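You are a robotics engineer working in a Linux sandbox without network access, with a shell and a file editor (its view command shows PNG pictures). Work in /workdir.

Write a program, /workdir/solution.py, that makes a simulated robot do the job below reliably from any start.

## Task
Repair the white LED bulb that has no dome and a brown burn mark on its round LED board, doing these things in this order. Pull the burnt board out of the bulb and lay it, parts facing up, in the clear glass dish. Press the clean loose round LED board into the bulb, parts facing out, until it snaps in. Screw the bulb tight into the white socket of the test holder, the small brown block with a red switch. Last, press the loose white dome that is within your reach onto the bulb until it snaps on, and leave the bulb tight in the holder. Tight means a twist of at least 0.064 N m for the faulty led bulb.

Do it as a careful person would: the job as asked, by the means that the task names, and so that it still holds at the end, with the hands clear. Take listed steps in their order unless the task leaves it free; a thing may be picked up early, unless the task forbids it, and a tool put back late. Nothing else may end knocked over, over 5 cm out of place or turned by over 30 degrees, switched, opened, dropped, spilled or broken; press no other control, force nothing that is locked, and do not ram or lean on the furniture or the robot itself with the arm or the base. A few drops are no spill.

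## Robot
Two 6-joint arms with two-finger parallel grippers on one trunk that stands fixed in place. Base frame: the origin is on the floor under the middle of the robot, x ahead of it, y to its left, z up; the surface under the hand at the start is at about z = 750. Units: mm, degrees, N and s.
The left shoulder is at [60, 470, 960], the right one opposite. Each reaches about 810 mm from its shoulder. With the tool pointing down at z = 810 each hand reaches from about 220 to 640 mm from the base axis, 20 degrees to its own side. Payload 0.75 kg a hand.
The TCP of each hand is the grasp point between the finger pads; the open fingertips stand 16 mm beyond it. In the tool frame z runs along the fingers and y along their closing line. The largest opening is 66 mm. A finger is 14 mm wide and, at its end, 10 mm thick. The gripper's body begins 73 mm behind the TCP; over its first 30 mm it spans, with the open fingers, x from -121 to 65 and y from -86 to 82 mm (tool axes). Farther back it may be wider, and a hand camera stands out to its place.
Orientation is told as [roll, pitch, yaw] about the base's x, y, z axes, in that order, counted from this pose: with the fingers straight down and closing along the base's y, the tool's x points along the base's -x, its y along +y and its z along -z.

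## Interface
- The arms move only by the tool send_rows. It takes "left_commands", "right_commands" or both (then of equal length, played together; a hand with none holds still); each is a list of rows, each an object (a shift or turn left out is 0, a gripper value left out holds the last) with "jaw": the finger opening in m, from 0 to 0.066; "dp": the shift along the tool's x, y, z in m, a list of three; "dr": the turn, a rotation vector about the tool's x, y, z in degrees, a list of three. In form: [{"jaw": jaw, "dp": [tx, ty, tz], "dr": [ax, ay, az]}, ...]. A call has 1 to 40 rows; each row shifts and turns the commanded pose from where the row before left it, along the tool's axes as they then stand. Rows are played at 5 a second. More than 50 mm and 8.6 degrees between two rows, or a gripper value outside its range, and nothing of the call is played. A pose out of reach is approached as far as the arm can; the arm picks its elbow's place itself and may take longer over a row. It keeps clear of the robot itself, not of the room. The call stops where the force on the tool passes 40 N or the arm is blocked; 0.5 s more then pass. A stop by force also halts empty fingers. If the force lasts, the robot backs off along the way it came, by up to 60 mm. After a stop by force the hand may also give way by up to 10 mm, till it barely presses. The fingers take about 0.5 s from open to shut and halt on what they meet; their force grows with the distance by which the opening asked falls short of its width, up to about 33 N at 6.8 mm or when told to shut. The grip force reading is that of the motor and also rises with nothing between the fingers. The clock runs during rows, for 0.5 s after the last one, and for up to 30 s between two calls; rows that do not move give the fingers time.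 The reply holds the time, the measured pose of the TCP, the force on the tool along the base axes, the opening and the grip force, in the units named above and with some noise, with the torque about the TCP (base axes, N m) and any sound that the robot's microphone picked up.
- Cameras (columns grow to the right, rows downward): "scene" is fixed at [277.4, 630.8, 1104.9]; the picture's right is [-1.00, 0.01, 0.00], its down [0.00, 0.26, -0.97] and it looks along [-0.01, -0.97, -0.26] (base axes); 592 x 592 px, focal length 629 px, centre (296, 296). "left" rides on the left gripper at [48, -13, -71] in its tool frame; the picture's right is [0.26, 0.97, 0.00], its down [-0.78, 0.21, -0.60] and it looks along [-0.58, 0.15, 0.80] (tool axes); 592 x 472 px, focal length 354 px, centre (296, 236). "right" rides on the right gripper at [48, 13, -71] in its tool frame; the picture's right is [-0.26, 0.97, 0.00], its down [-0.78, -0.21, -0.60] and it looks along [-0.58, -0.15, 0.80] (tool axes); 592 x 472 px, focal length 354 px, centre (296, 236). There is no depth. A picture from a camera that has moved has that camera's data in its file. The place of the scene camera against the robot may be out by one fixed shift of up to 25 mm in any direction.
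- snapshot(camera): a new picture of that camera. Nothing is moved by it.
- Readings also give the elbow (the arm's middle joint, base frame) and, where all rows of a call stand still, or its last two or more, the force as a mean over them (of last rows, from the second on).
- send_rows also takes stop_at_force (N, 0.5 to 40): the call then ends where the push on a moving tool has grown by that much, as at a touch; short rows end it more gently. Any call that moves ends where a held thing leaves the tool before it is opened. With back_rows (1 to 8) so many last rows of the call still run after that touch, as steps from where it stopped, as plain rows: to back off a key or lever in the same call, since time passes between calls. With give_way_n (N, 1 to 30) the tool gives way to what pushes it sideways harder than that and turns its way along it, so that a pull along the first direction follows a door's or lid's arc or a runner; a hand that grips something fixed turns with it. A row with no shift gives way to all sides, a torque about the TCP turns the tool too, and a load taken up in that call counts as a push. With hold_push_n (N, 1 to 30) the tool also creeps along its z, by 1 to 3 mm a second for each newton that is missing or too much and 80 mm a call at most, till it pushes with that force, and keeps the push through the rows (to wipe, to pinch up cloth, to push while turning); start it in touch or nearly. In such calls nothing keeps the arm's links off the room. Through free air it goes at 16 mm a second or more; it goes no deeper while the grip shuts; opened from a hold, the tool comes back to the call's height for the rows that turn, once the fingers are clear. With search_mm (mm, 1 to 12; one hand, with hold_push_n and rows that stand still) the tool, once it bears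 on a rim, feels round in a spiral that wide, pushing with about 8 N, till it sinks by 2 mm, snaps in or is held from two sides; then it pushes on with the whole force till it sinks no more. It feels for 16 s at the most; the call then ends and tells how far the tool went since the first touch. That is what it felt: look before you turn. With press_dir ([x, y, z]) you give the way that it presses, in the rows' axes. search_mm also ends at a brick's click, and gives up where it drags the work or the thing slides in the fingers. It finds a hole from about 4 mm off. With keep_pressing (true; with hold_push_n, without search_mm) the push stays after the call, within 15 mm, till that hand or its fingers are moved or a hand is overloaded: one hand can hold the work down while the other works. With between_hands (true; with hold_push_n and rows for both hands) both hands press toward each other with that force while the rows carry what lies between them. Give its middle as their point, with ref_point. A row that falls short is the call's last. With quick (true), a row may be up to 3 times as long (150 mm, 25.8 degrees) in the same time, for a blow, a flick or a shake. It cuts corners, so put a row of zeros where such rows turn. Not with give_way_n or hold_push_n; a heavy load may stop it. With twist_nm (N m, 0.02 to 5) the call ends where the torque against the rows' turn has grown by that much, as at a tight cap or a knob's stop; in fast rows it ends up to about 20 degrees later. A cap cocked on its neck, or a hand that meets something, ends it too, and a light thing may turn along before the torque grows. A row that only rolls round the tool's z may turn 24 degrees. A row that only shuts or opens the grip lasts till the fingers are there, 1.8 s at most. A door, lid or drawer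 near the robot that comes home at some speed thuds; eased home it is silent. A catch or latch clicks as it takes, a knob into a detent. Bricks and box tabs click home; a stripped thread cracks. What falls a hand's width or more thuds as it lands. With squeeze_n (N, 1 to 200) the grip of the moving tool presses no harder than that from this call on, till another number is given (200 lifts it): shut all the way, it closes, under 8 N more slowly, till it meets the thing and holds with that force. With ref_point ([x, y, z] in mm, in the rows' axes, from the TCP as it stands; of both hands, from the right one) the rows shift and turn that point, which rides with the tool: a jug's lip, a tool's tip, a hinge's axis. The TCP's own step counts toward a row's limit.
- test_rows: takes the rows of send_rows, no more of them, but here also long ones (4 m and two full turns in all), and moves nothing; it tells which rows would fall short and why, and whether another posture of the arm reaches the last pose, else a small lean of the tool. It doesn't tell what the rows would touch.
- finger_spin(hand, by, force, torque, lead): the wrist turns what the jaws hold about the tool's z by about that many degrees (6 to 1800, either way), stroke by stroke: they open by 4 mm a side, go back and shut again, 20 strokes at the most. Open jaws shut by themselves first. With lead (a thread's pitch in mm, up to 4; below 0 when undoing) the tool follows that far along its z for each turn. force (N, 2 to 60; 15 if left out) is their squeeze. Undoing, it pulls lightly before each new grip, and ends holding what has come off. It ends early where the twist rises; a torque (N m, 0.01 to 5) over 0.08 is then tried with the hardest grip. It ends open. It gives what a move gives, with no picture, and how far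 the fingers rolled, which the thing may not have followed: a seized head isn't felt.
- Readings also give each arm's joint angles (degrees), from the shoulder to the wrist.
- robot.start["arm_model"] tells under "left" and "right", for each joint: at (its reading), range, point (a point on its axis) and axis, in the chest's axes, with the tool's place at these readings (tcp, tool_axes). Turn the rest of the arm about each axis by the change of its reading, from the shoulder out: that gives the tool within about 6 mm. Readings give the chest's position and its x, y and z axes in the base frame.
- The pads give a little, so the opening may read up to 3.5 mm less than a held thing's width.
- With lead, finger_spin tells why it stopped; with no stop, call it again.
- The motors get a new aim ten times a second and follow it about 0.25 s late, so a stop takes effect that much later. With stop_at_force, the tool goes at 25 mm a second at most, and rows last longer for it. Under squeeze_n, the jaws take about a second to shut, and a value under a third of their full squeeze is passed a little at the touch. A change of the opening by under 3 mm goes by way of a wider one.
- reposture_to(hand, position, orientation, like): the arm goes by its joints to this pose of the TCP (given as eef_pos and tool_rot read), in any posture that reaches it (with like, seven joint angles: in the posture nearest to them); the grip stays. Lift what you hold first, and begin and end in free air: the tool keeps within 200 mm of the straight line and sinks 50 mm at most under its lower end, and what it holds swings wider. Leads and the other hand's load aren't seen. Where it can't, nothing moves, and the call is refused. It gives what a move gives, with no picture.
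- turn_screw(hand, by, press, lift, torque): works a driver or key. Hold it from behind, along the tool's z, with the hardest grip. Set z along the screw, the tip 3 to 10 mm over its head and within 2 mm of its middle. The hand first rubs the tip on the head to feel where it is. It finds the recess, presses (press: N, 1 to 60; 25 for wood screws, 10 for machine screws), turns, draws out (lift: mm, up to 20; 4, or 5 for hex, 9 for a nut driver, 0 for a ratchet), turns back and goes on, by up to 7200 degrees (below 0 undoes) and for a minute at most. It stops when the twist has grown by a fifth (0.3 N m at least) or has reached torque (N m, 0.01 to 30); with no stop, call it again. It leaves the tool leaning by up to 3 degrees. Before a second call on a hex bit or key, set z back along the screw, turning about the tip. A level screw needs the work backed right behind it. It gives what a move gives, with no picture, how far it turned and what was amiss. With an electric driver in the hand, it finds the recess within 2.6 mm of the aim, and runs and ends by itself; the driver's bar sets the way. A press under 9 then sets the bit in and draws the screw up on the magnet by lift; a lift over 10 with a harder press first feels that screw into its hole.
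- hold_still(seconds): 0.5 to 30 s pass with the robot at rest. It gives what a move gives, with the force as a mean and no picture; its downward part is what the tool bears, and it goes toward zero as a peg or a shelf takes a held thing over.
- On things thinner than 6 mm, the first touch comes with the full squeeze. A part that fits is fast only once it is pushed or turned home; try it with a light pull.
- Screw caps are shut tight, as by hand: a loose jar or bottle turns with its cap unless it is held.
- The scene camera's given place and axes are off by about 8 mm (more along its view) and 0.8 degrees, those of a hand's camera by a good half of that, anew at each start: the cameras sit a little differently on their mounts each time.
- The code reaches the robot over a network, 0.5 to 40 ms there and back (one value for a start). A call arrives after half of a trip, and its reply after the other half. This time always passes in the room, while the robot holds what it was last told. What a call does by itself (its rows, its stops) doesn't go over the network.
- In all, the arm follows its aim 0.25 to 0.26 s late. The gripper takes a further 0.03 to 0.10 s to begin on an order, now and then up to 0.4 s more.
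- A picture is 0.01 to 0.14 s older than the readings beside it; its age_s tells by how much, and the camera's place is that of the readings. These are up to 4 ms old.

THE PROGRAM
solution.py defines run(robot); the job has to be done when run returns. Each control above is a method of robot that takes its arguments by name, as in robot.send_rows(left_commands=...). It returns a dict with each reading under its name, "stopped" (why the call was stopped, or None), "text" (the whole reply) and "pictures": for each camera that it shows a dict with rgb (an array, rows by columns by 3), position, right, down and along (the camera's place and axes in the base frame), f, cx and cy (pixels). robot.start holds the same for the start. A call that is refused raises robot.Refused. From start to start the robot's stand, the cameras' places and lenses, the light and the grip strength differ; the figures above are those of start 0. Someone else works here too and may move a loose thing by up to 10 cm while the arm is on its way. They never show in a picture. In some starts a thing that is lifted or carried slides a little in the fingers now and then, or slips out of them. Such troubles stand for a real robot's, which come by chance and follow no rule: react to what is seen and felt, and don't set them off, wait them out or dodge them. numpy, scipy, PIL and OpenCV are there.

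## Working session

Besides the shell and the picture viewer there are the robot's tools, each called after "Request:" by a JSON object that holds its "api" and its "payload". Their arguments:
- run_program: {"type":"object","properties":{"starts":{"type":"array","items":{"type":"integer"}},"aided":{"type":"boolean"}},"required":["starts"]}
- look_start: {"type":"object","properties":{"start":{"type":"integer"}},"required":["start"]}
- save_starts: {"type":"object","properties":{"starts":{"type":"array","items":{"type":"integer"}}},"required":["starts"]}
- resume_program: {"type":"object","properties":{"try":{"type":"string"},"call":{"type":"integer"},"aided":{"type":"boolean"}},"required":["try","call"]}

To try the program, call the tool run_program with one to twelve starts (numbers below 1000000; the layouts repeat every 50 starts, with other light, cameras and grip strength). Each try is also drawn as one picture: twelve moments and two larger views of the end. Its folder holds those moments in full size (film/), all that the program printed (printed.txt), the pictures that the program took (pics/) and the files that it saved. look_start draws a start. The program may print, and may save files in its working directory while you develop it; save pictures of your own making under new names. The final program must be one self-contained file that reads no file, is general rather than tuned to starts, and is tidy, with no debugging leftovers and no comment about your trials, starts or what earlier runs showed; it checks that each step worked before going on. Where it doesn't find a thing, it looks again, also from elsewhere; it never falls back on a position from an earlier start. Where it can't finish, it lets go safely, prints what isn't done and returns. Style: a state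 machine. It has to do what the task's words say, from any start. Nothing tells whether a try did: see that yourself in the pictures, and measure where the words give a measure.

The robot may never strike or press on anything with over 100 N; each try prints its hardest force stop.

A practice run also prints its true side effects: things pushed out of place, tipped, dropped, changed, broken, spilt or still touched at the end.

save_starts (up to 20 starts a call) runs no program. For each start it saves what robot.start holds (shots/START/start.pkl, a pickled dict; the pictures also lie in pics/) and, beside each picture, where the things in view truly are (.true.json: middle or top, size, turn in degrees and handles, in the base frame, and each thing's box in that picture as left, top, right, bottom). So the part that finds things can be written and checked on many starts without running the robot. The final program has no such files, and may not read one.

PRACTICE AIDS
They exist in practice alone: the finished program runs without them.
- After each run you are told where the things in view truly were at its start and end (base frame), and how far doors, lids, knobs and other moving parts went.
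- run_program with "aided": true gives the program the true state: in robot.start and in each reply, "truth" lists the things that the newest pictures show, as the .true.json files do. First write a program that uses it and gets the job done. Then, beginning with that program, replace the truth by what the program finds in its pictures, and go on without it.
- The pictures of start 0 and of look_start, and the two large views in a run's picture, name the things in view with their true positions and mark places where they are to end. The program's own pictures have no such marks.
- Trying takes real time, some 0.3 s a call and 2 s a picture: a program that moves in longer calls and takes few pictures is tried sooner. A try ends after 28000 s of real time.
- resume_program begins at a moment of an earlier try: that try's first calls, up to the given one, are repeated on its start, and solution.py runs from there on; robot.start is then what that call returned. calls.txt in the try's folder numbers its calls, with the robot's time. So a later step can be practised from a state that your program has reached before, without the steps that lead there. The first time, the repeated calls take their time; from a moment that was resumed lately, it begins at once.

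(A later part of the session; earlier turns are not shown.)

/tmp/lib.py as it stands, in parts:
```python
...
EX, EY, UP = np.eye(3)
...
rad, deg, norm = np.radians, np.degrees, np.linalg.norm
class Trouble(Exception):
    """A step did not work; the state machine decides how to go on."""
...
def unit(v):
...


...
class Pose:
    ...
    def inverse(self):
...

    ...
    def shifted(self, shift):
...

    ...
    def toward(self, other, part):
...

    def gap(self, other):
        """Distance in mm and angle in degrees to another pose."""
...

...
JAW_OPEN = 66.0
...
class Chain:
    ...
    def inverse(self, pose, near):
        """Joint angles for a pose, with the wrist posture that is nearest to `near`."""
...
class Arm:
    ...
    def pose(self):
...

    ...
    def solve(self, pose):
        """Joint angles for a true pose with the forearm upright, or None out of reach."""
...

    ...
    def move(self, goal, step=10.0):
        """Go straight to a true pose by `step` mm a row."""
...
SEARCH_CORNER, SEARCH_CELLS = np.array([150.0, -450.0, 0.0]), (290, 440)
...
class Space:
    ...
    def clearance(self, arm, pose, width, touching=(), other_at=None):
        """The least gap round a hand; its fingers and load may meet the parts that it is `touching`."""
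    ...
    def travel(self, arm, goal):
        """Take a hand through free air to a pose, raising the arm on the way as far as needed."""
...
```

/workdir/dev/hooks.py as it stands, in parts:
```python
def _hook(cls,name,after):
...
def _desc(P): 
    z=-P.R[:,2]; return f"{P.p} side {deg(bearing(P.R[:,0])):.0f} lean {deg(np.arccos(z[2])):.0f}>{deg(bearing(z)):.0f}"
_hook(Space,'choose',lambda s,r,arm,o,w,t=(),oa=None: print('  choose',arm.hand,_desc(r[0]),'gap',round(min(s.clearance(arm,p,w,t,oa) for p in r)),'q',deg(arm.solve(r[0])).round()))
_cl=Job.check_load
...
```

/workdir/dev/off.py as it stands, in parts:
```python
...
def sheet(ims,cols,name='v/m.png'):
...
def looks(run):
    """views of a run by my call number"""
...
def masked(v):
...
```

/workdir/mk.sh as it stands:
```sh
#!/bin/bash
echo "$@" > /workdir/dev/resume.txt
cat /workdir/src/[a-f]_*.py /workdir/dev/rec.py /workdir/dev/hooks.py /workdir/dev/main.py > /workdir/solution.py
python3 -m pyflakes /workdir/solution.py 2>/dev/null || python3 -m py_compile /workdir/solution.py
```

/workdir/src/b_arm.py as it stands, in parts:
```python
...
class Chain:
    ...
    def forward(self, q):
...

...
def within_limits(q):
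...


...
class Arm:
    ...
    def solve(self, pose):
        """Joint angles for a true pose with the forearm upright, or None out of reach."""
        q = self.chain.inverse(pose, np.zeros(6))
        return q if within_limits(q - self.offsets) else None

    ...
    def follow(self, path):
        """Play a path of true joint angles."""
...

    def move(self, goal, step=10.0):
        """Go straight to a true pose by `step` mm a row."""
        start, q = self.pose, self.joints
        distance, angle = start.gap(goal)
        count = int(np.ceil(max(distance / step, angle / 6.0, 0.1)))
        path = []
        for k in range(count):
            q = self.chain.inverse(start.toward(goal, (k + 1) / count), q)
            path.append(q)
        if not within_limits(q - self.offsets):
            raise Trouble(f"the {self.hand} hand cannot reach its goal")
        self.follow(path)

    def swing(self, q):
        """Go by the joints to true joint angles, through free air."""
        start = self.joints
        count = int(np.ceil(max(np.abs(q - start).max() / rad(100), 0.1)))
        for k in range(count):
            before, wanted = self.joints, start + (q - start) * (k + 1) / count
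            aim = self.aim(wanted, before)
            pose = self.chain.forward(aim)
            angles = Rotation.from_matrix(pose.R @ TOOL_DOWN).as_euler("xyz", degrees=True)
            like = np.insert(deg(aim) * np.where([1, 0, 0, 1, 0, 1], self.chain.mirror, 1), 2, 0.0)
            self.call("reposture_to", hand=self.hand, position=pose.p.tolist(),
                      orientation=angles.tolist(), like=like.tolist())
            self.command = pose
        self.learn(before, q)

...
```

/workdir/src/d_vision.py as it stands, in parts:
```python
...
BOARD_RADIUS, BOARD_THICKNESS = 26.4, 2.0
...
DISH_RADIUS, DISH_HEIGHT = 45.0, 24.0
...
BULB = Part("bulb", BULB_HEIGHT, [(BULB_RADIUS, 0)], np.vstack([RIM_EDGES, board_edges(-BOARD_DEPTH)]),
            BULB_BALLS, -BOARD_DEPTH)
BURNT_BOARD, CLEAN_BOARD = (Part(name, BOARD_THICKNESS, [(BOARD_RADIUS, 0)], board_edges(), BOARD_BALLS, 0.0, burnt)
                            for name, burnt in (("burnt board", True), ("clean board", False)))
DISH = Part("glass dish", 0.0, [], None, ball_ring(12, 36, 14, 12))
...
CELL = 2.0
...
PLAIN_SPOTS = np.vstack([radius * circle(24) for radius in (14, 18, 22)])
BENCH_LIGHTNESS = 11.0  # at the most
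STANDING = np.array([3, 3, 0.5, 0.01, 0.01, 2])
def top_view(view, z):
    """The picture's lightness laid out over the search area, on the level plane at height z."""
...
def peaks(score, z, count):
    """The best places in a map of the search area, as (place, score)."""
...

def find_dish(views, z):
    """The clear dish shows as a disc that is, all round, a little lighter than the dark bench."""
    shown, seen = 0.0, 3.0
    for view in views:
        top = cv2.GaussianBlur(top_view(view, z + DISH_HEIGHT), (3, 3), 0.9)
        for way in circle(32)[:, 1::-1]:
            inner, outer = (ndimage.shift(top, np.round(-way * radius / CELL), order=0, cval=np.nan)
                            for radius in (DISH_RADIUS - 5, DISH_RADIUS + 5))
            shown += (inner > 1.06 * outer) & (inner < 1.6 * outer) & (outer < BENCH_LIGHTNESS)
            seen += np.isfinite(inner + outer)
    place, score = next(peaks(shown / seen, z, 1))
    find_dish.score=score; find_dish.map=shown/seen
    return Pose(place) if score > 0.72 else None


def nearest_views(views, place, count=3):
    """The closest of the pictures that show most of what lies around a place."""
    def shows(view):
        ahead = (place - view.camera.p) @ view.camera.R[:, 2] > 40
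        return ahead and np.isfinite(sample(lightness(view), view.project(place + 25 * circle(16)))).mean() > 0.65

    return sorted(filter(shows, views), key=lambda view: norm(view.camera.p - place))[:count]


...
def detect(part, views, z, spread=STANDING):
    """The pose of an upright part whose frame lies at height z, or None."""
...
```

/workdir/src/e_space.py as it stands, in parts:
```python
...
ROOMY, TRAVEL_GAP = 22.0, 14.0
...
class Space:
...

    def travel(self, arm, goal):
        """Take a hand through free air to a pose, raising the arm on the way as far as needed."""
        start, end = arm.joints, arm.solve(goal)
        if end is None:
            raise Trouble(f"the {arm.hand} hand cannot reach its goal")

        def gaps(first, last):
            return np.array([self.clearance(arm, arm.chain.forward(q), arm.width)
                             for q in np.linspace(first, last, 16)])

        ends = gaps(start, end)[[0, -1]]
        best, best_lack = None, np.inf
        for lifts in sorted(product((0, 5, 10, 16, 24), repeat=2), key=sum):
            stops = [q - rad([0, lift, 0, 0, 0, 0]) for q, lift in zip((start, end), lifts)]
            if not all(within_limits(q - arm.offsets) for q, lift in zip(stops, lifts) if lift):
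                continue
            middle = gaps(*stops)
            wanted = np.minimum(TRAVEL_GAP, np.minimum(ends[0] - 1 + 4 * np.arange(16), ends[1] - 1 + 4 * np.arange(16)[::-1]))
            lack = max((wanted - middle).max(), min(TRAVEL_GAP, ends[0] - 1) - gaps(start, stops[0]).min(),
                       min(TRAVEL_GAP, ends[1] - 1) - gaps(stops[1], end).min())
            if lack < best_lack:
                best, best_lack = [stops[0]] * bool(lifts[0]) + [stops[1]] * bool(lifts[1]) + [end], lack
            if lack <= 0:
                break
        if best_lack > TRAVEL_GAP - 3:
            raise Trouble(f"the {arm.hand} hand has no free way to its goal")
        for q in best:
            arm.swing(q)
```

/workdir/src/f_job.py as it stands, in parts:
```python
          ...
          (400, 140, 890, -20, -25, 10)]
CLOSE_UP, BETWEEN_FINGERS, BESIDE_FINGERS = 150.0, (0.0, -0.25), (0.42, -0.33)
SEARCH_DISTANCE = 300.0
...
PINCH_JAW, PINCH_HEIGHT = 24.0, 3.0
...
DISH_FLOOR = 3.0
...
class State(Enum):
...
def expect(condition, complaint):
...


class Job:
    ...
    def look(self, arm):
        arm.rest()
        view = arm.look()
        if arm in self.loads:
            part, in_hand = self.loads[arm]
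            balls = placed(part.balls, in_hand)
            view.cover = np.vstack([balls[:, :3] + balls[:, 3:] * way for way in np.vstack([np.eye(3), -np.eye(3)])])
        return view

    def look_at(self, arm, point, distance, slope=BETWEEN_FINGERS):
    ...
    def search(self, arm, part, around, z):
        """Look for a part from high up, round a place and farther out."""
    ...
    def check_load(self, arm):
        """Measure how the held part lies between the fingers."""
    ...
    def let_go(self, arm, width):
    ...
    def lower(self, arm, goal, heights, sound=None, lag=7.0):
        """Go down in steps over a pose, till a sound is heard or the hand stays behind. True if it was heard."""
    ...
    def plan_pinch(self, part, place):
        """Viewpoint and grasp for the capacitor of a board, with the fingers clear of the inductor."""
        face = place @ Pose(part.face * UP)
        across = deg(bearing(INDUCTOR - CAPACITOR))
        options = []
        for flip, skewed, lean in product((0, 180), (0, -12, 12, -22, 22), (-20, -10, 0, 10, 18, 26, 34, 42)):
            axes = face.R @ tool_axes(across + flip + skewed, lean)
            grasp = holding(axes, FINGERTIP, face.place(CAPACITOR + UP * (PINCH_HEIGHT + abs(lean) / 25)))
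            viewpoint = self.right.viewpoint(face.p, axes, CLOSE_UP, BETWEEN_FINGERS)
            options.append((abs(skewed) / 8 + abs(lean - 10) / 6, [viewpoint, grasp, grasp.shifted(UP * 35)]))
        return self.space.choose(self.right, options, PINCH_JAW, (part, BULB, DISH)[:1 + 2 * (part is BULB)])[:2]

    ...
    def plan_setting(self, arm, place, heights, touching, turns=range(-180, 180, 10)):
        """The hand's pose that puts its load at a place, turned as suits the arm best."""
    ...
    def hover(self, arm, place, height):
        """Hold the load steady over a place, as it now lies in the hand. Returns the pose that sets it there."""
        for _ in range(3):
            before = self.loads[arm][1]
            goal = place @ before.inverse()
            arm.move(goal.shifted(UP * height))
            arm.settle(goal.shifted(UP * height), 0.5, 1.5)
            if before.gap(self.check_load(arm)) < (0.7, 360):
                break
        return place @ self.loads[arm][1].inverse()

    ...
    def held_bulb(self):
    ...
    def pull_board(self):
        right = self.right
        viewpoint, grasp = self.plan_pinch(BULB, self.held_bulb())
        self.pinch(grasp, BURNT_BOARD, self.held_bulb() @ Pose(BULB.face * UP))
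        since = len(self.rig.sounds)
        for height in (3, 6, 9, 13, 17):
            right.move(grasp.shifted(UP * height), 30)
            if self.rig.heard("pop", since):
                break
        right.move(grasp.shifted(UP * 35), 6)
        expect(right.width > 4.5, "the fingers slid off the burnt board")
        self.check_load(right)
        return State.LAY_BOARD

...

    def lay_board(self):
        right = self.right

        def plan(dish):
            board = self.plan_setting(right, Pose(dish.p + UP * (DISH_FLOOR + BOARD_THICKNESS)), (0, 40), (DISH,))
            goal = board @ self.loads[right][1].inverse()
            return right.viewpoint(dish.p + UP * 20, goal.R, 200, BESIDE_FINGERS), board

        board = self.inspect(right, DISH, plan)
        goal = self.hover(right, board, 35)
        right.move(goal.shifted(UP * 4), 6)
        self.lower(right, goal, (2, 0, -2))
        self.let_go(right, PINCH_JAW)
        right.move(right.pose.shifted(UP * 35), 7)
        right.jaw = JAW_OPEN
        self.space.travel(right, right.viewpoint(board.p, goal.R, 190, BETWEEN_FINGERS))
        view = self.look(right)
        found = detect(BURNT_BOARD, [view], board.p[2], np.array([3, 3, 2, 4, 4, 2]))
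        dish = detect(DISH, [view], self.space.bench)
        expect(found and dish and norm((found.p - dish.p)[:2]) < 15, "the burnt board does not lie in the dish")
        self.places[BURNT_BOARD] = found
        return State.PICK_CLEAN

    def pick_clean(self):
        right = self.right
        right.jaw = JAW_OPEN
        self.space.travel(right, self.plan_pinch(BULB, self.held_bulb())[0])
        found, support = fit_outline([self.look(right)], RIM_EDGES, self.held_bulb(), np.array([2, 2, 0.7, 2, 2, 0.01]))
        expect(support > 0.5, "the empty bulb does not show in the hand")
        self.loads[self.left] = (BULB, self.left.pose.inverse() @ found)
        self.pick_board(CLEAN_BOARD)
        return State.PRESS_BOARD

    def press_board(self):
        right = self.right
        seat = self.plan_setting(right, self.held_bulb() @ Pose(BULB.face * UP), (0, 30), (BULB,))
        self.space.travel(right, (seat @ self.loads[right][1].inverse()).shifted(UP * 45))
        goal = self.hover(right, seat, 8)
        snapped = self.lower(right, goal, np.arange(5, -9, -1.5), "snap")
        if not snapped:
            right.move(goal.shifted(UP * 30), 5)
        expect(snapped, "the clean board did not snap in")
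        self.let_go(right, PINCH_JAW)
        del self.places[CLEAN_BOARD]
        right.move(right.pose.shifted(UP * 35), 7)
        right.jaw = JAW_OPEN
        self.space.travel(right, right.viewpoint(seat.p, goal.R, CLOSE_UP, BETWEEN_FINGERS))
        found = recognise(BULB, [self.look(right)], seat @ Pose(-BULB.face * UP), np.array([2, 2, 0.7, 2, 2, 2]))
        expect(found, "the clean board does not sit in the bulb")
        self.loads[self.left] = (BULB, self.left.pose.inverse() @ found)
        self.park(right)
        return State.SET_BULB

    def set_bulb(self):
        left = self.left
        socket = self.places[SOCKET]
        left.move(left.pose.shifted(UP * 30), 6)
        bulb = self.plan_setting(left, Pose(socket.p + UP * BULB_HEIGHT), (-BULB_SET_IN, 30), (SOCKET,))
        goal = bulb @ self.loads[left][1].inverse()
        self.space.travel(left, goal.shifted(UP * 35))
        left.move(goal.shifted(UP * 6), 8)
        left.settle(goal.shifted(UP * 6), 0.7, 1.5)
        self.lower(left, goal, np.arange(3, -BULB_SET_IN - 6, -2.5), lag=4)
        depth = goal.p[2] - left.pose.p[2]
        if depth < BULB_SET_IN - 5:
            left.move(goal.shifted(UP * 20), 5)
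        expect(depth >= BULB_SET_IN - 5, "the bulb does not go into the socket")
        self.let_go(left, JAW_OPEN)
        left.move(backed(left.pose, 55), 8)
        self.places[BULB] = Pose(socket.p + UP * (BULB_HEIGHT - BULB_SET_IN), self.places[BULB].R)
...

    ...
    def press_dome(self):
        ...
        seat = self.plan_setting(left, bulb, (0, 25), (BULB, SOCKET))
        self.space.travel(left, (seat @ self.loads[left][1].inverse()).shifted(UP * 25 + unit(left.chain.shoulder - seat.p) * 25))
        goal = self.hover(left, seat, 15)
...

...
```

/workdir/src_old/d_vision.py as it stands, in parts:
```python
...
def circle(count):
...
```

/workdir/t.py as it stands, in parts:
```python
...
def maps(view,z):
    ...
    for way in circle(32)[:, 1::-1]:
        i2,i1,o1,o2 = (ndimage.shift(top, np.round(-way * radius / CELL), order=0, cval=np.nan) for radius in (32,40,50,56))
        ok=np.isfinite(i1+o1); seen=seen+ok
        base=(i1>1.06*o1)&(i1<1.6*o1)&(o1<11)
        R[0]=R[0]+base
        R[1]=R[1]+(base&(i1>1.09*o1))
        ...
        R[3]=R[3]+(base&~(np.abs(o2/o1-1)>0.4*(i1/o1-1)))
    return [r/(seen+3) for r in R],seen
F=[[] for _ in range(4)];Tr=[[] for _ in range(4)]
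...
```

```bash
cd /workdir && python3 - <<'EOF'
s=open('t.py').read()
s=s.replace("(32,40,50,56)","(34,40,50,56)")
a=s.index("        R[0]=R[0]+base"); b=s.index("    return [r/")
s=s[:a]+'''        base=base&~(np.abs(o2/o1-1)>0.4*(i1/o1-1))
        R[0]=R[0]+base
        R[1]=R[1]+(base&~(np.abs(i2/i1-1)>0.15))
        R[2]=R[2]+(base&~(np.abs(i2/i1-1)>0.10))
        R[3]=R[3]+(base&~(np.abs(i2/i1-1)>0.15)&(i1>1.09*o1))
    R=[r-2*(seen-r) for r in R]
'''+s[b:]
open('t.py','w').write(s)
EOF
python3 t.py
```

```text
024_start11 5 (array([ 184., -144.,  750.]), np.float64(0.7272727272727273))
024_start13 13 (array([ 413., -180.,  750.]), np.float64(0.7692307692307693))
0 [0.71 0.73 0.73 0.73 0.75 0.75 0.75 0.77 0.77 0.77 0.77 0.79] [0.84 0.84 0.84 0.85 0.85 0.85 0.86 0.86 0.86 0.86 0.87 0.87] 0.8928571428571429
1 [0.67 0.67 0.67 0.67 0.67 0.67 0.67 0.7  0.73 0.73 0.75 0.77] [0.84 0.84 0.84 0.85 0.85 0.85 0.86 0.86 0.86 0.86 0.87 0.87] 0.8928571428571429
2 [0.67 0.67 0.67 0.67 0.67 0.67 0.67 0.67 0.67 0.7  0.73 0.77] [0.67 0.74 0.74 0.77 0.81 0.83 0.84 0.84 0.85 0.85 0.85 0.85] 0.8888888888888888
3 [0.62 0.62 0.67 0.67 0.67 0.67 0.67 0.67 0.67 0.67 0.73 0.77] [0.83 0.84 0.84 0.85 0.85 0.85 0.86 0.86 0.86 0.86 0.87 0.87] 0.8928571428571429
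```

```bash
cd /workdir && python3 - <<'EOF'
s=open('src/d_vision.py').read()
old=s[s.index('def find_dish'):s.index('def nearest_views')]
new='''def dish_evidence(view, z):
    """The clear dish shows as an even disc that is, all round, a little lighter than the dark bench."""
    top = cv2.GaussianBlur(top_view(view, z + DISH_HEIGHT), (3, 3), 0.9)
    votes, seen = 0.0, 3.0
    for way in circle(32)[:, 1::-1]:
        wall, inner, outer, bench = (ndimage.shift(top, np.round(-way * (DISH_RADIUS + out) / CELL), order=0, cval=np.nan)
                                     for out in (-11, -5, 5, 11))
        step = inner / outer - 1
        uneven = (np.abs(wall / inner - 1) > 0.15) | (np.abs(bench / outer - 1) > 0.4 * step)
        votes += np.where((step > 0.07) & (step < 0.6) & (outer < BENCH_LIGHTNESS) & ~uneven, 1, -2) * np.isfinite(step)
        seen += np.isfinite(step)
    return votes / seen


def find_dish(views, z):
    place, score = max((next(peaks(dish_evidence(view, z), z, 1)) for view in views), key=lambda found: found[1])
    return Pose(place) if score > 0.78 else None


'''
s=s.replace(old,new)
open('src/d_vision.py','w').write(s)
s=open('src/f_job.py').read()
a=s.index('    def lay_board'); b=s.index('    def pick_clean')
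s=s[:a]+'''    def lay_board(self):
        right = self.right
        dish = self.places[DISH]
        board = self.plan_setting(right, Pose(dish.p + UP * (DISH_FLOOR + BOARD_THICKNESS)), (0, 40), (DISH,))
        goal = board @ self.loads[right][1].inverse()
        self.space.travel(right, goal.shifted(UP * 75))
        self.look(right)
        right.move(goal.shifted(UP * 55))
        self.look(right)
        goal = self.hover(right, board, 35)
        self.look(right)
        right.move(goal.shifted(UP * 4), 6)
        self.lower(right, goal, (2, 0, -2))
        self.let_go(right, PINCH_JAW)
        right.move(right.pose.shifted(UP * 35), 7)
        right.jaw = JAW_OPEN
        view = self.look_at(right, board.p, 210)
        found = detect(BURNT_BOARD, [view], board.p[2], np.array([3, 3, 2, 4, 4, 2]))
        dish = detect(DISH, [view], self.space.bench)
        expect(found and dish and norm((found.p - dish.p)[:2]) < 15, "the burnt board does not lie in the dish")
        self.places[BURNT_BOARD] = found
        return State.PICK_CLEAN

'''+s[b:]
s=s.replace('''            view.cover = np.vstack([balls[:, :3] + balls[:, 3:] * way for way in np.vstack([np.eye(3), -np.eye(3)])])''',
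'''            ways = unit(np.array([way for way in product((-1, 0, 1), repeat=3) if any(way)]))
            view.cover = np.vstack([balls[:, :3] + balls[:, 3:] * way for way in ways])''')
s=s.replace("(0.42, -0.33)","(0.52, -0.47)")
open('src/f_job.py','w').write(s)
s=open('dev/hooks.py').read()
s=s.replace("""_hook(Space,'choose',lambda s,r,arm,o,w,t=(),oa=None: print('  choose',arm.hand,_desc(r[0]),'gap',round(min(s.clearance(arm,p,w,t,oa) for p in r)),'q',deg(arm.solve(r[0])).round()))""",
"""import builtins
_gl=[0]
def min(*a,**k):
    if len(a)==1 and isinstance(a[0],list): _gl[0]=a[0]
    return builtins.min(*a,**k)
def _chosen(s,r,arm,o,w,t=(),oa=None):
    g=[(s.clearance(arm,p,w,t,oa),int(np.argmin(_gl[0])),i) for i,p in enumerate(r)]; g=builtins.min(g)
    print('  choose',arm.hand,_desc(r[0]),'gap %.0f term %d pose %d'%g,'q',deg(arm.solve(r[0])).round())
_hook(Space,'choose',_chosen)""")
open('dev/hooks.py','w').write(s)
EOF
./mk.sh 025_start5 LAY_BOARD
```

```text
(no output)
```

Request:
{"api": "resume_program", "payload": {"try": "025_start5", "call": 102, "aided": true}}

```text
start 5: the program ran to its end; ended at 151 s after 59 calls; force stops 0; side effects: bulb is still touched; picture: runs/027_start5/film.png
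truly, at the start (base frame, mm): faulty led bulb middle [370.0, 0.0, 786.0], turned -90.0 degrees; faulty led board middle [370.0, 0.0, 827.0], turned -90.0 degrees; glass dish middle [370.0, -200.0, 763.0], turned -90.0 degrees; bulb test holder middle [547.0, 170.0, 775.0], turned -90.0 degrees; new led board middle [350.0, -100.0, 757.0], turned -90.0 degrees; black crocodile clip middle [523.0, -89.0, 754.0], turned 176.0 degrees; bulb diffuser middle [360.0, 120.0, 768.0], turned -90.0 degrees; green hook clip middle [539.0, -45.0, 753.0], turned 99.0 degrees; yellow hook clip middle [551.0, -43.0, 753.0], turned 96.0 degrees; red hook clip middle [565.0, -54.0, 753.0], turned 103.0 degrees; red lead plug middle [587.0, -55.0, 754.0], turned 104.0 degrees; green hook clip lead middle [621.0, -200.0, 752.0]; yellow hook clip lead middle [625.0, -197.0, 752.0]; usb lead socket middle [577.0, -26.0, 754.0], turned 95.0 degrees; red hook clip lead middle [634.0, -199.0, 752.0]; black crocodile clip lead middle [641.0, -183.0, 753.0]
truly, at the end (base frame, mm): faulty led bulb middle [381.0, -9.0, 1029.0], turned -92.0 degrees; faulty led board middle [372.0, -198.0, 761.0], turned -89.0 degrees; glass dish middle [370.0, -200.0, 763.0], turned -90.0 degrees; bulb test holder middle [547.0, 170.0, 775.0], turned -90.0 degrees; new led board middle [369.0, 1.0, 1066.0], turned -99.0 degrees; bulb diffuser middle [360.0, 120.0, 768.0], turned -90.0 degrees; black crocodile clip middle [523.0, -89.0, 754.0], turned 176.0 degrees; green hook clip middle [539.0, -45.0, 753.0], turned 99.0 degrees; yellow hook clip middle [551.0, -43.0, 753.0], turned 96.0 degrees; bulb test switch middle [546.0, 136.0, 778.0], turned to -12.0 degrees (shut -12.0, open 12.0); red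 hook clip middle [565.0, -54.0, 753.0], turned 103.0 degrees; usb lead socket middle [577.0, -26.0, 754.0], turned 95.0 degrees; red lead plug middle [587.0, -55.0, 754.0], turned 104.0 degrees; driver chip middle [533.0, -520.0, 751.0], turned -50.0 degrees; red tester clip middle [584.0, -398.0, 755.0], turned -98.0 degrees; hot air wand middle [624.0, 210.0, 780.0], turned 90.0 degrees
truly, parts that move: bulb test switch turns from -12 (shut) to 12 (open) degrees: -12 at the start, -12 to -12 on the way, -12 at the end
== LAY_BOARD call 102 t=97.1
  choose right [ 354.6 -201.9  773.8] side -72 lean 26>-72 gap 48 term 8 pose 0 q [  30.   40.  105.   44.   39. -113.]
  load [-0.2  0.6  0. ] [-0.1 -0.   0. ] w 7.0 sup 1.0
  lower False [1.2 1.1 0.3] cmd [ 0.5 -0.3 -0.7] [-1.9, -0.3, 9.2]
  choose right [ 361.2 -230.   875.1] side -80 lean 0>-180 gap 84 term 10 pose 0 q [ 39.  26.  97.   0.  58. -61.]
== PICK_CLEAN call 125 t=116.1
  choose right [371.2 -33.4 874.7] side -72 lean 26>-71 gap 21 term 2 pose 1 q [ 46.  45.  69.  28.  57. -75.]
  choose right [ 347.6 -118.1  813.6] side -72 lean 10>-72 gap 40 term 9 pose 0 q [ 47.  40.  87.  12.  48. -69.]
  load [0.  0.4 0.3] [0.5 0.  0. ] w 6.8 sup 1.0
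== PRESS_BOARD call 142 t=131.1
  choose right [350.    4.6 840.6] side -82 lean 9>-82 gap 6 term 2 pose 0 q [ 56.  54.  55.   7.  63. -45.]
  load [-0.1  0.2 -0.3] [ 2.1 -0.4  0. ] w 7.2 sup 0.83
  lower True [0.8 0.2 0.7] cmd [ 0.3  5.7 23.8] [14.1, 19.4, 0.1]
== SET_BULB call 158 t=147.4
  choose left [535.6 210.5 819.7] side 131 lean 65>130 gap 29 term 5 pose 0 q [-19.  48. 102.  46. -41. -24.]
TROUBLE reposture_to was refused: it found no way there; nothing moved call 161
  File "solution.py", line 330, in swing
    self.call("reposture_to", hand=self.hand, position=pose.p.tolist(),
    ~~~~~~~~~^^^^^^^^^^^^^^^^^^^^^^^^^^^^^^^^^^^^^^^^^^^^^^^^^^^^^^^^^^
              orientation=angles.tolist(), like=like.tolist())
              ^^^^^^^^^^^^^^^^^^^^^^^^^^^^^^^^^^^^^^^^^^^^^^^^
  File "solution.py", line 291, in call
    stopped = self.rig.call(control, **arguments)["stopped"]
              ~~~~~~~~~~~~~^^^^^^^^^^^^^^^^^^^^^^
  File "solution.py", line 203, in call
    raise Trouble(f"{control} was refused: {refusal}") from None

sounds ['heard: pop', 'heard: snap']
```

```bash
cd /workdir && cat > t.py <<'EOF'
exec(open('dev/off.py').read())
V=looks('027')
ims=[]
c=np.array([370,-200,750.]); r,cc=((c-SEARCH_CORNER)/CELL).round().astype(int)[[1,0]]
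for n,v in V.items():
    e=dish_evidence(v,750)
    print(n,v.file,e[r-4:r+5,cc-4:cc+5].max().round(2),next(peaks(e,750,1)))
    im=masked(v); cv2.putText(im,str(n),(5,18),0,.6,(0,255,0),2); ims.append(cv2.resize(im,None,fx=.75,fy=.75,interpolation=cv2.INTER_AREA))
sheet(ims,3)
EOF
python3 t.py
```

```text
106 /workdir/runs/027_start5/pics/123_right.png 0.73 (array([ 364.64, -196.18,  750.  ]), np.float64(0.7272727272727273))
109 /workdir/runs/027_start5/pics/126_right.png 0.75 (array([ 365.5, -197. ,  750. ]), np.float64(0.75))
114 /workdir/runs/027_start5/pics/132_right.png 0.14 (array([ 470., -177.,  750.]), np.float64(0.5714285714285714))
116 /workdir/runs/027_start5/pics/134_right.png 0.0 (array([ 470., -176.,  750.]), np.float64(0.5714285714285714))
125 /workdir/runs/027_start5/pics/145_right.png 0.91 (array([ 365.27, -197.65,  750.  ]), np.float64(0.9142857142857143))
128 /workdir/runs/027_start5/pics/148_right.png 0.0 (array([477.08, 247.54, 750.  ]), np.float64(0.625))
131 /workdir/runs/027_start5/pics/152_right.png 0.0 (array([ 473.2, -117. ,  750. ]), np.float64(0.625))
142 /workdir/runs/027_start5/pics/164_right.png 0.0 (array([460., -80., 750.]), np.float64(0.5))
147 /workdir/runs/027_start5/pics/170_right.png 0.0 (array([199.18,  14.27, 750.  ]), np.float64(0.5714285714285714))
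157 /workdir/runs/027_start5/pics/181_right.png 0.0 (array([196.62,  -4.  , 750.  ]), np.float64(0.625))
```

View /workdir/v/m.png

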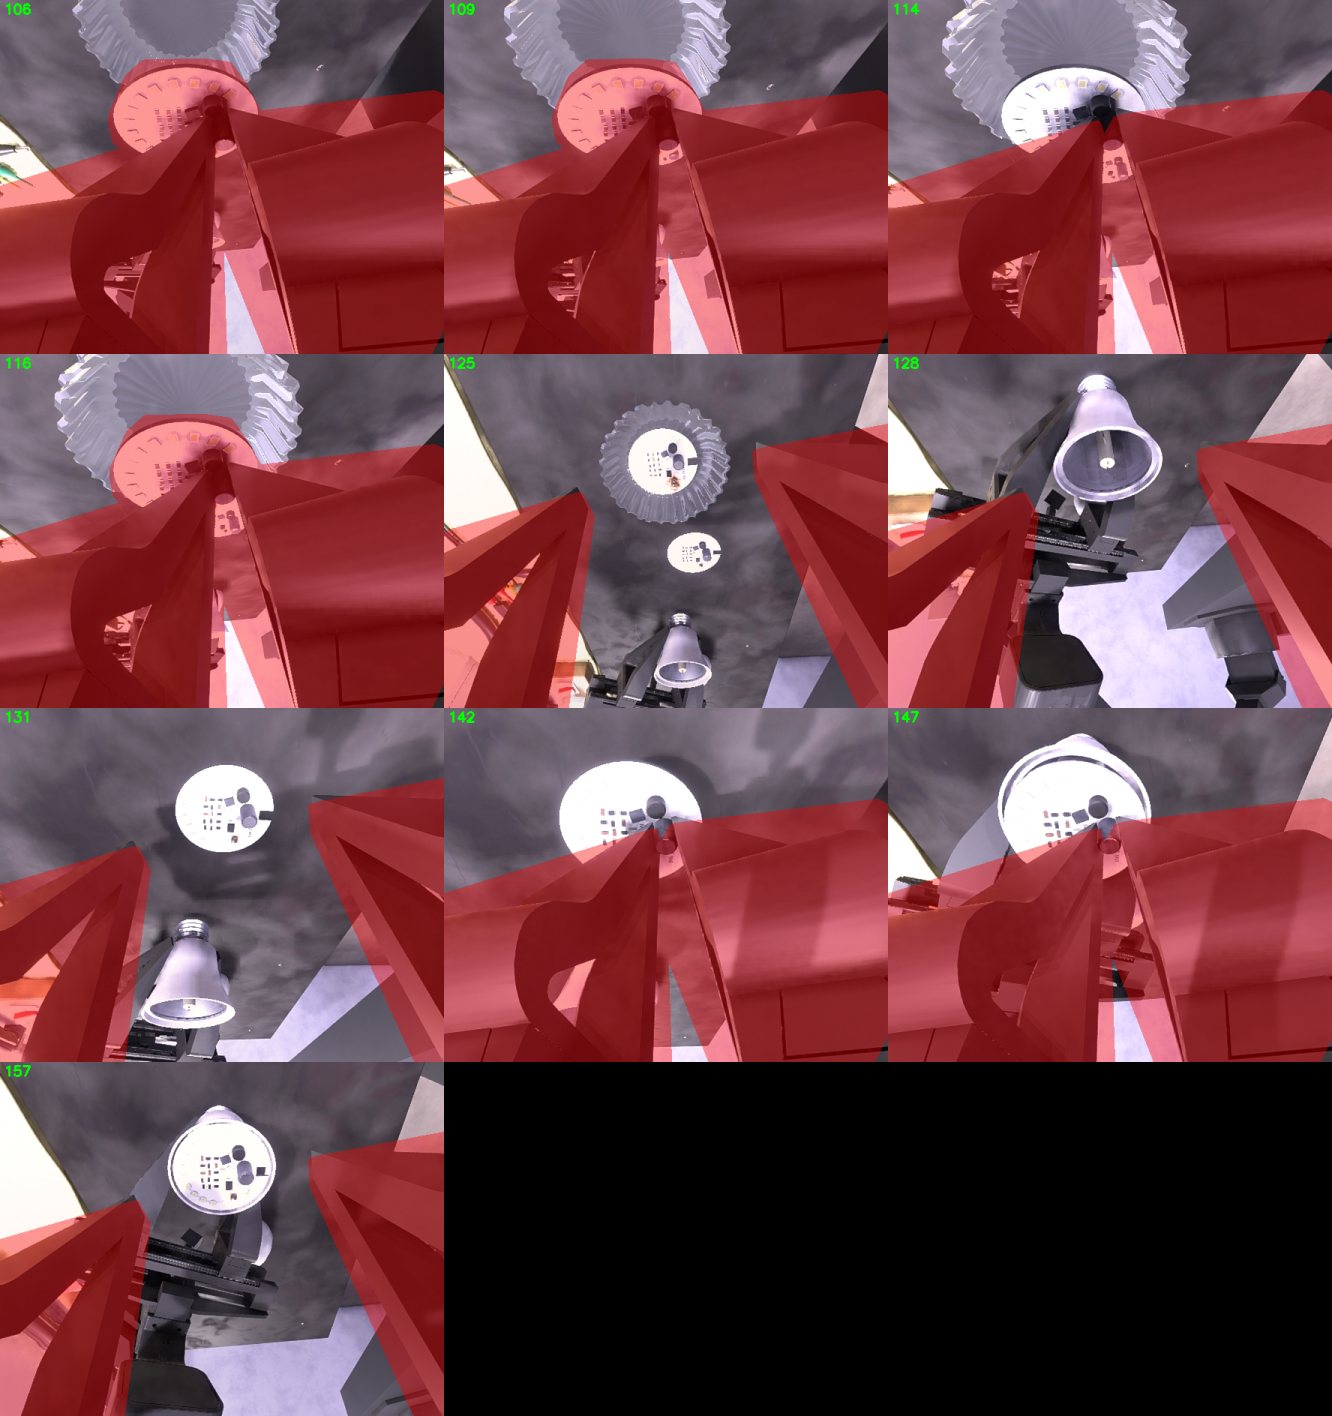

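```bash
cd /workdir && python3 - <<'EOF'
s=open('src/d_vision.py').read()
old=s[s.index('def find_dish'):s.index('def nearest_views')]
new='''def find_dish(views, z, near=None):
    """The dish's pose; less of it needs to show where it is expected."""
    score = np.max([dish_evidence(view, z) for view in views], 0)
    if near is not None:
        column, row = (near - SEARCH_CORNER)[:2] / CELL
        rows, columns = np.ogrid[:score.shape[0], :score.shape[1]]
        score += 0.23 * (np.hypot(rows - row, columns - column) < 6)
    place, best = next(peaks(score, z, 1))
    return Pose(place) if best > 0.78 else None


'''
s=s.replace(old,new).replace("BENCH_LIGHTNESS = 11.0","BENCH_LIGHTNESS = 13.0")
open('src/d_vision.py','w').write(s)

s=open('src/b_arm.py').read()
s=s.replace('''        """Joint angles for a true pose with the forearm upright, or None out of reach."""
        q = self.chain.inverse(pose, np.zeros(6))
''','''        """Joint angles for a true pose, or None out of reach. A level hand has its wrist bent upward."""
        q = self.chain.inverse(pose, np.zeros(6))
        if pose.tilt < 130 and q[4] > 0:
            q = self.chain.inverse(pose, q + np.pi)
''')
s=s.replace('''    def move(self, goal, step=10.0):
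        """Go straight to a true pose by `step` mm a row."""
        start, q = self.pose, self.joints
        distance, angle = start.gap(goal)
        count = int(np.ceil(max(distance / step, angle / 6.0, 0.1)))
        path = []
        for k in range(count):
            q = self.chain.inverse(start.toward(goal, (k + 1) / count), q)
            path.append(q)
        if not within_limits(q - self.offsets):
            raise Trouble(f"the {self.hand} hand cannot reach its goal")
        self.follow(path)
''','''    def straight_path(self, goals, step):
        """Joint angles along straight lines through true poses, at most `step` mm apart."""
        path = [self.joints]
        for start, goal in zip([self.pose] + goals, goals):
            distance, angle = start.gap(goal)
            count = int(np.ceil(max(distance / step, angle / 6.0, 0.1)))
            for k in range(count):
                path.append(self.chain.inverse(start.toward(goal, (k + 1) / count), path[-1]))
        return path[1:]

    def move(self, goal, step=10.0):
        """Go straight to a true pose by `step` mm a row."""
        path = self.straight_path([goal], step)
        if not within_limits(path[-1] - self.offsets):
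            raise Trouble(f"the {self.hand} hand cannot reach its goal")
        self.follow(path)
''')
s=s.replace("np.abs(q - start).max() / rad(100)","np.abs(q - start).max() / rad(90)")
open('src/b_arm.py','w').write(s)

s=open('src/e_space.py').read()
a=s.index('    def travel')
s=s[:a]+'''    def lack(self, arm, path):
        """How much room a path of joint angles lacks; near its ends it needs no more than they have."""
        poses = [arm.chain.forward(q) for q in [arm.joints] + path]
        gaps = np.array([self.clearance(arm, pose, arm.width) for pose in poses])
        along = np.cumsum([0] + [sum(a.gap(b)) for a, b in zip(poses, poses[1:])])
        wanted = np.minimum(gaps[0] + 0.15 * along, gaps[-1] + 0.15 * (along[-1] - along)) - 2
        return (np.minimum(wanted, TRAVEL_GAP) - gaps).max()

    def travel(self, arm, goal):
        """Take a hand through free air to a pose by its joints, raising the arm on the way as far as needed."""
        start, end = arm.joints, arm.solve(goal)
        if end is None:
            raise Trouble(f"the {arm.hand} hand cannot reach its goal")
        best, best_lack = None, TRAVEL_GAP - 4
        for lifts in sorted(product((0, 5, 10, 16, 24), repeat=2), key=sum):
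            stops = [q - rad([0, lift, 0, 0, 0, 0]) for q, lift in zip((start, end), lifts) if lift] + [end]
            if all(within_limits(q - arm.offsets) for q in stops):
                legs = zip([start] + stops, stops)
                lack = self.lack(arm, [q for a, b in legs for q in np.linspace(a, b, 3 + int(norm(b - a) * 8))[1:]])
                if lack < best_lack:
                    best, best_lack = stops, lack
                if lack <= 0:
                    break
        if best is None:
            raise Trouble(f"the {arm.hand} hand has no free way to its goal")
        for q in best:
            arm.swing(q)

    def carry(self, arm, goal):
        """Take a load to a pose in straight lines, no higher than needed."""
        start = arm.pose
        for rise in (0, 15, 30, 50, 80):
            level = max(start.p[2], goal.p[2]) + rise
            path = arm.straight_path([pose.shifted(UP * (level - pose.p[2])) for pose in (start, goal)] + [goal], 18)
            smooth = np.abs(np.diff([arm.joints] + path, axis=0)).max() < rad(20)
            if smooth and all(within_limits(q - arm.offsets) for q in path) and self.lack(arm, path) <= 0:
                return arm.follow(path)
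        self.travel(arm, goal)
'''
open('src/e_space.py','w').write(s)

s=open('src/f_job.py').read()
a=s.index('    def lay_board'); b=s.index('        right.move(goal.shifted(UP * 4), 6)')
s=s[:a]+'''    def lay_board(self):
        right = self.right
        for _ in range(3):
            dish = self.places[DISH]
            board = self.plan_setting(right, Pose(dish.p + UP * (DISH_FLOOR + BOARD_THICKNESS)), (0, 65), (DISH,))
            self.space.carry(right, (board @ self.loads[right][1].inverse()).shifted(UP * 65))
            found = find_dish([self.look(right)], dish.p[2], dish.p)
            if found and norm(found.p - dish.p) < 8:
                break
            self.places[DISH] = found or self.search(right, DISH, dish.p, dish.p[2])
        else:
            raise Trouble("the glass dish does not stay in one place")
        goal = self.hover(right, board, 35)
'''+s[b:]
s=s.replace("abs(skewed) / 8 + abs(lean - 10) / 6","abs(skewed) / 8 + abs(lean - 26) / 3")
s=s.replace("self.space.travel(right, (seat @ self.loads[right][1].inverse()).shifted(UP * 45))","self.space.carry(right, (seat @ self.loads[right][1].inverse()).shifted(UP * 25))")
s=s.replace("self.space.travel(left, goal.shifted(UP * 35))","self.space.carry(left, goal.shifted(UP * 20))")
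s=s.replace("self.space.travel(left, (seat @ self.loads[left][1].inverse()).shifted(UP * 25 + unit(left.chain.shoulder - seat.p) * 25))","self.space.carry(left, (seat @ self.loads[left][1].inverse()).shifted(UP * 18))")
s=s.replace('''            if before.gap(self.check_load(arm)) < (0.7, 360):''','''            if norm(self.check_load(arm).p - before.p) < 0.7:''')
s=s.replace('''        viewpoint, grasp = self.plan_pinch(BULB, self.held_bulb())
''','''        grasp = self.plan_pinch(BULB, self.held_bulb())[1]
''')
open('src/f_job.py','w').write(s)
EOF
./mk.sh
```

```text
(no output)
```

Request:
{"api": "run_program", "payload": {"starts": [5], "aided": true}}

```text
start 5: the program ran to its end; ended at 161 s after 165 calls; force stops 0; side effects: bulb is still touched; new board is still touched; picture: runs/028_start5/film.png
truly, at the start (base frame, mm): faulty led bulb middle [370.0, 0.0, 786.0], turned -90.0 degrees; faulty led board middle [370.0, 0.0, 827.0], turned -90.0 degrees; glass dish middle [370.0, -200.0, 763.0], turned -90.0 degrees; bulb test holder middle [547.0, 170.0, 775.0], turned -90.0 degrees; new led board middle [350.0, -100.0, 757.0], turned -90.0 degrees; black crocodile clip middle [523.0, -89.0, 754.0], turned 176.0 degrees; bulb diffuser middle [360.0, 120.0, 768.0], turned -90.0 degrees; green hook clip middle [539.0, -45.0, 753.0], turned 99.0 degrees; yellow hook clip middle [551.0, -43.0, 753.0], turned 96.0 degrees; red hook clip middle [565.0, -54.0, 753.0], turned 103.0 degrees; red lead plug middle [587.0, -55.0, 754.0], turned 104.0 degrees; green hook clip lead middle [621.0, -200.0, 752.0]; yellow hook clip lead middle [625.0, -197.0, 752.0]; usb lead socket middle [577.0, -26.0, 754.0], turned 95.0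 degrees; red hook clip lead middle [634.0, -199.0, 752.0]; black crocodile clip lead middle [641.0, -183.0, 753.0]
truly, at the end (base frame, mm): faulty led bulb middle [370.0, -1.0, 790.0], turned -88.0 degrees; faulty led board middle [372.0, -198.0, 761.0], turned -88.0 degrees; glass dish middle [370.0, -200.0, 763.0], turned -90.0 degrees; bulb test holder middle [547.0, 170.0, 775.0], turned -90.0 degrees; new led board middle [368.0, -2.0, 859.0], turned -49.0 degrees; bulb diffuser middle [360.0, 120.0, 768.0], turned -90.0 degrees; green hook clip middle [539.0, -45.0, 753.0], turned 99.0 degrees; black crocodile clip middle [523.0, -89.0, 754.0], turned 176.0 degrees; yellow hook clip middle [551.0, -43.0, 753.0], turned 96.0 degrees; usb lead socket middle [577.0, -26.0, 754.0], turned 95.0 degrees; red hook clip middle [565.0, -54.0, 753.0], turned 103.0 degrees; bulb test switch middle [546.0, 136.0, 778.0], turned to -12.0 degrees (shut -12.0, open 12.0); red lead plug middle [587.0, -55.0, 754.0], turned 104.0 degrees; hot air wand middle [624.0, 210.0, 780.0], turned 90.0 degrees; hot air hose middle [686.0, -41.0, 765.0]; bulb test holder cord middle [541.0, 279.0, 767.0]
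truly, parts that move: bulb test switch turns from -12 (shut) to 12 (open) degrees: -12 at the start, -12 to -12 on the way, -12 at the end
== CALIBRATE call 0 t=0.0
== FIND_PARTS call 65 t=54.8
  choose left [520.6 205.7 856.8] side 180 lean 20>180 gap 37 term 5 pose 0 q [-34.  43.  75.  15.  46. -43.]
== HOLD_BULB call 69 t=71.8
  choose right [372.1 -34.  874.5] side -72 lean 26>-72 gap 64 term 7 pose 1 q [ 46.  45.  69.  28.  56. -75.]
  choose left [359.9   9.9 789.3] side 114 lean 66>114 gap 10 term 2 pose 0 q [-52.  53. 102.  19. -42.  -8.]
  settle left 9 [-0.3 -0.5  0.9] elbow 102
== PULL_BOARD call 95 t=95.0
  choose right [374.9 -42.7 870.2] side -71 lean 35>-70 gap 30 term 2 pose 1 q [ 42.  45.  74.  40.  55. -89.]
  settle right 12 [-0.7 -0.9 -1.5] elbow 71
  load [ 0.1 -0.4  1.5] [ 0.6  0.3 -0. ] w 7.1 sup 0.9
== LAY_BOARD call 114 t=112.0
  choose right [ 355.  -203.8  772.7] side -71 lean 33>-70 gap 49 term 8 pose 0 q [  26.   42.  105.   53.   43. -126.]
  load [-0. -0. -0.] [-0.   0.1 -0. ] w 6.8 sup 1.0
  lower False [0.2 0.3 1. ] cmd [5.9 2.3 1.5] [-10.5, -5.7, 9.3]
  choose right [ 361.1 -230.7  874.6] side -80 lean 0>-180 gap 84 term 10 pose 0 q [ 38.  26.  97.   0.  57. -62.]
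== PICK_CLEAN call 130 t=129.7
  choose right [375.6 -42.5 872.6] side -71 lean 34>-70 gap 30 term 2 pose 1 q [ 42.  44.  74.  40.  55. -89.]
  choose right [ 352.3 -134.4  804.8] side -72 lean 26>-72 gap 25 term 9 pose 0 q [ 38.  40.  95.  38.  42. -98.]
  load [0.  0.  0.1] [ 0.2  0.1 -0. ] w 7.2 sup 1.0
== PRESS_BOARD call 147 t=144.8
  choose right [359.8 -10.5 845.7] side -32 lean 27>-33 gap 21 term 2 pose 0 q [  48.   61.   45.   27.   80. -107.]
  load [ 0.1 -0.  -0.6] [ 2.  -0.6 -0. ] w 7.2 sup 0.82
  lower False [0.5 0.8 1.6] cmd [-0.9  0.5  0.1] [5.7, 4.5, 9.6]
TROUBLE the clean board did not snap in call 165
  File "solution.py", line 1436, in step
    return getattr(self, state.name.lower())()
           ~~~~~~~~~~~~~~~~~~~~~~~~~~~~~~~~~^^
  File "solution.py", line 1306, in press_board
    expect(snapped, "the clean board did not snap in")
    ~~~~~~^^^^^^^^^^^^^^^^^^^^^^^^^^^^^^^^^^^^^^^^^^^^
  File "solution.py", line 1045, in expect
    raise Trouble(complaint)

sounds ['heard: pop']
```

```bash
cd /workdir && cat > rep.py <<'EOF'
import sys,re,glob
t=open(glob.glob(f'/workdir/runs/{sys.argv[1]}*')[0]+'/replies.txt').read()
a,b=int(sys.argv[2]),int(sys.argv[3]); keys=sys.argv[4].split(',')
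for blk in re.split(r'(?m)^#',t)[1:]:
    n=int(blk.split()[0])
    if a<=n<=b:
        L=blk.splitlines(); head=L[0].split()[1][:6]
        print(n,head,' '.join(l.split(': ',1)[1].replace(' ','') for k in keys for l in L if l.startswith(k)),' '.join(l for l in L if l.startswith(('heard','stopped'))))
EOF
python3 rep.py 028 88 114 left_eef,left_ft,right_eef,right_ft,right_w; python3 rep.py 028 147 165 left_eef,left_ft,right_eef,right_ft,right_w
cat > t.py <<'EOF'
exec(open('dev/off.py').read())
V=looks('028')
ims=[]
for n,v in list(V.items())[-11:]:
    print(n,v.T['faulty led bulb']['centre'],v.T['faulty led bulb']['tilt'],v.T['new led board']['centre'])
    im=v.rgb[:300,100:450].copy(); cv2.putText(im,str(n),(5,18),0,.6,(0,255,0),2); ims.append(im)
sheet(ims,4)
EOF
python3 t.py
```

```text
88 send_r [375.4,13.1,798.9] [3.4,-1.3,-1.7] [377.1,-34.6,867.7] [-3.8,-3.9,2.0] 66.2 
89 send_r [374.5,12.6,799.0] [-0.5,-2.0,0.2] [377.1,-34.5,867.7] [-4.1,-4.3,2.7] 66.2 
90 send_r [374.8,13.7,796.9] [3.1,-3.0,-5.4] [377.1,-34.5,867.7] [-2.8,-4.2,1.8] 66.2 
91 send_r [374.8,14.4,796.5] [3.1,-4.9,-3.7] [377.1,-34.5,867.7] [-2.9,-4.9,2.9] 66.2 
92 snapsh  
93 send_r [374.4,14.2,796.7] [-0.7,-0.7,0.4] [377.1,-34.5,867.6] [-3.5,-3.3,2.5] 66.2 
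94 send_r [374.5,14.2,796.8] [-0.3,-1.5,-1.0] [377.1,-34.4,867.5] [-3.6,-3.5,1.8] 66.2 
95 snapsh  
96 send_r [374.7,14.0,796.9] [-0.5,-0.9,-0.6] [358.0,-6.8,855.3] [3.7,2.6,5.4] 23.6 
97 send_r [374.8,14.0,796.9] [-0.7,-0.2,-0.5] [357.8,-6.7,855.2] [13.6,12.2,-3.6] 23.6 
98 send_r [374.8,14.0,797.0] [0.0,-0.7,-1.3] [357.0,-7.8,854.8] [15.6,13.6,-4.8] 23.6 
99 send_r [374.9,14.0,797.1] [0.4,-1.0,-0.1] [357.2,-7.3,855.9] [10.0,9.1,-6.0] 23.6 
100 send_r [374.9,14.0,797.2] [0.0,-0.2,0.1] [357.7,-7.0,857.5] [12.9,12.6,-5.2] 23.6 
101 send_r [374.9,14.0,797.3] [-0.2,-1.1,0.2] [356.7,-7.8,857.4] [14.5,14.1,-4.1] 23.6 
102 send_r [374.9,14.0,797.3] [3.0,-3.6,0.1] [356.0,-6.9,858.2] [-12.2,-11.9,1.9] 23.6 
103 send_r [374.9,14.0,797.3] [1.1,-2.8,0.0] [357.9,-6.7,858.3] [-14.1,-13.3,2.1] 23.6 
104 send_r [375.0,14.0,797.4] [1.6,-3.3,0.4] [358.0,-6.5,858.6] [8.8,9.7,-2.2] 23.6 
105 send_r [375.0,14.1,797.4] [1.2,-2.8,-0.2] [356.0,-7.6,855.7] [11.5,11.5,-1.2] 23.6 
106 send_r [375.0,14.1,797.4] [1.1,-2.1,0.2] [355.8,-7.8,856.7] [-2.5,-1.5,-7.8] 23.6 
107 send_r [375.1,14.0,797.6] [1.0,-2.0,-0.3] [357.3,-6.8,859.3] [-13.0,-12.9,1.6] 23.6 
108 send_r [375.1,14.0,797.6] [1.3,-2.7,0.2] [357.7,-6.2,859.2] [3.8,4.1,5.7] 23.6 
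109 send_r [375.3,14.2,797.7] [0.6,-2.4,1.0] [356.7,-7.0,842.3] [3.6,3.1,5.7] 23.6 
110 send_r [374.9,14.2,797.5] [0.8,-1.8,-0.9] [357.0,-6.9,842.0] [-4.4,-4.3,5.1] 7.1 
111 send_r [374.7,14.0,797.5] [0.3,-2.6,1.0] [356.8,-7.5,842.4] [-1.1,-0.8,-7.9] 7.1 heard: pop
112 send_r [374.7,14.0,797.6] [0.1,-2.0,0.1] [356.7,-7.4,875.3] [5.2,5.9,-7.3] 7.1 
113 send_r [374.7,14.0,797.7] [1.2,-1.9,-1.1] [356.8,-7.3,875.7] [4.5,5.6,-6.6] 7.1 
114 snapsh  
147 snapsh  
148 send_r [375.5,14.0,799.4] [1.0,-1.1,-1.7] [364.6,-10.8,870.9] [-6.1,-8.0,-0.4] 7.2 
149 send_r [375.5,14.0,799.5] [-0.6,-0.5,-0.5] [364.9,-10.3,849.7] [-2.3,-2.0,3.9] 7.2 
150 send_r [375.5,14.0,799.5] [-0.1,-0.5,-2.3] [364.8,-10.4,849.4] [-2.8,-4.9,2.9] 7.2 
151 send_r [375.5,13.9,799.5] [0.8,-0.4,-0.7] [363.5,-10.2,849.9] [-17.6,-17.5,0.0] 7.2 
152 send_r [375.5,13.9,799.5] [0.4,0.5,-1.1] [365.6,-8.7,852.1] [-5.0,-5.3,-5.6] 7.2 
153 send_r [375.5,13.9,799.5] [0.7,-1.2,-1.5] [365.5,-8.8,852.2] [13.9,16.3,-3.6] 7.2 
154 send_r [375.5,13.9,799.5] [-0.3,-0.2,0.3] [364.9,-9.3,851.6] [18.7,19.7,-3.7] 7.2 
155 send_r [375.5,13.9,799.6] [-0.3,-0.3,-0.8] [364.2,-9.9,851.2] [17.7,20.6,-4.7] 7.2 
156 snapsh  
157 send_r [375.6,13.9,799.6] [-0.1,-1.5,-0.1] [363.1,-10.2,851.3] [-14.0,-16.3,0.3] 7.2 
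158 send_r [375.6,13.9,799.6] [0.7,-0.9,-1.0] [363.7,-9.5,851.4] [-15.1,-18.3,0.4] 7.2 
159 send_r [375.6,13.9,799.6] [-0.3,-1.1,-1.6] [364.2,-9.0,850.0] [-17.3,-19.6,0.0] 7.2 
160 send_r [375.6,14.0,799.6] [0.0,-0.2,-1.5] [364.2,-8.8,850.0] [4.2,2.3,5.9] 7.2 
161 send_r [375.5,14.0,799.5] [-0.3,0.1,-2.1] [364.3,-8.5,849.3] [1.1,1.2,6.8] 6.4 
162 send_r [375.4,14.2,799.0] [0.1,-0.3,-2.4] [364.6,-8.3,847.6] [9.1,7.2,7.5] 6.5 
163 send_r [375.4,14.3,798.8] [0.2,0.4,-1.3] [364.7,-8.2,847.2] [6.6,6.1,7.6] 6.5 
164 send_r [375.6,14.6,798.6] [0.5,0.7,-1.4] [364.8,-8.0,846.9] [5.7,4.5,9.6] 6.5 
165 send_r [375.5,14.5,798.6] [0.5,0.7,-1.1] [363.0,-10.2,872.9] [-2.7,-1.9,-7.8] 6.7 
80 [370.0, 0.0, 786.0] 0 [350.0, -100.0, 757.0]
92 [370.0, 0.0, 786.0] 0 [350.0, -100.0, 757.0]
95 [369.0, -1.0, 788.0] 1 [350.0, -100.0, 757.0]
114 [369.0, -1.0, 789.0] 1 [350.0, -100.0, 757.0]
117 [370.0, -1.0, 790.0] 1 [350.0, -100.0, 757.0]
121 [370.0, -1.0, 790.0] 1 [350.0, -100.0, 757.0]
130 [370.0, -1.0, 791.0] 1 [350.0, -100.0, 757.0]
133 [370.0, -1.0, 791.0] 1 [350.0, -100.0, 757.0]
136 [370.0, -1.0, 791.0] 1 [350.0, -100.0, 757.0]
147 [370.0, -1.0, 791.0] 1 [350.0, -101.0, 791.0]
156 [370.0, -1.0, 791.0] 1 [370.0, -1.0, 838.0]
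```

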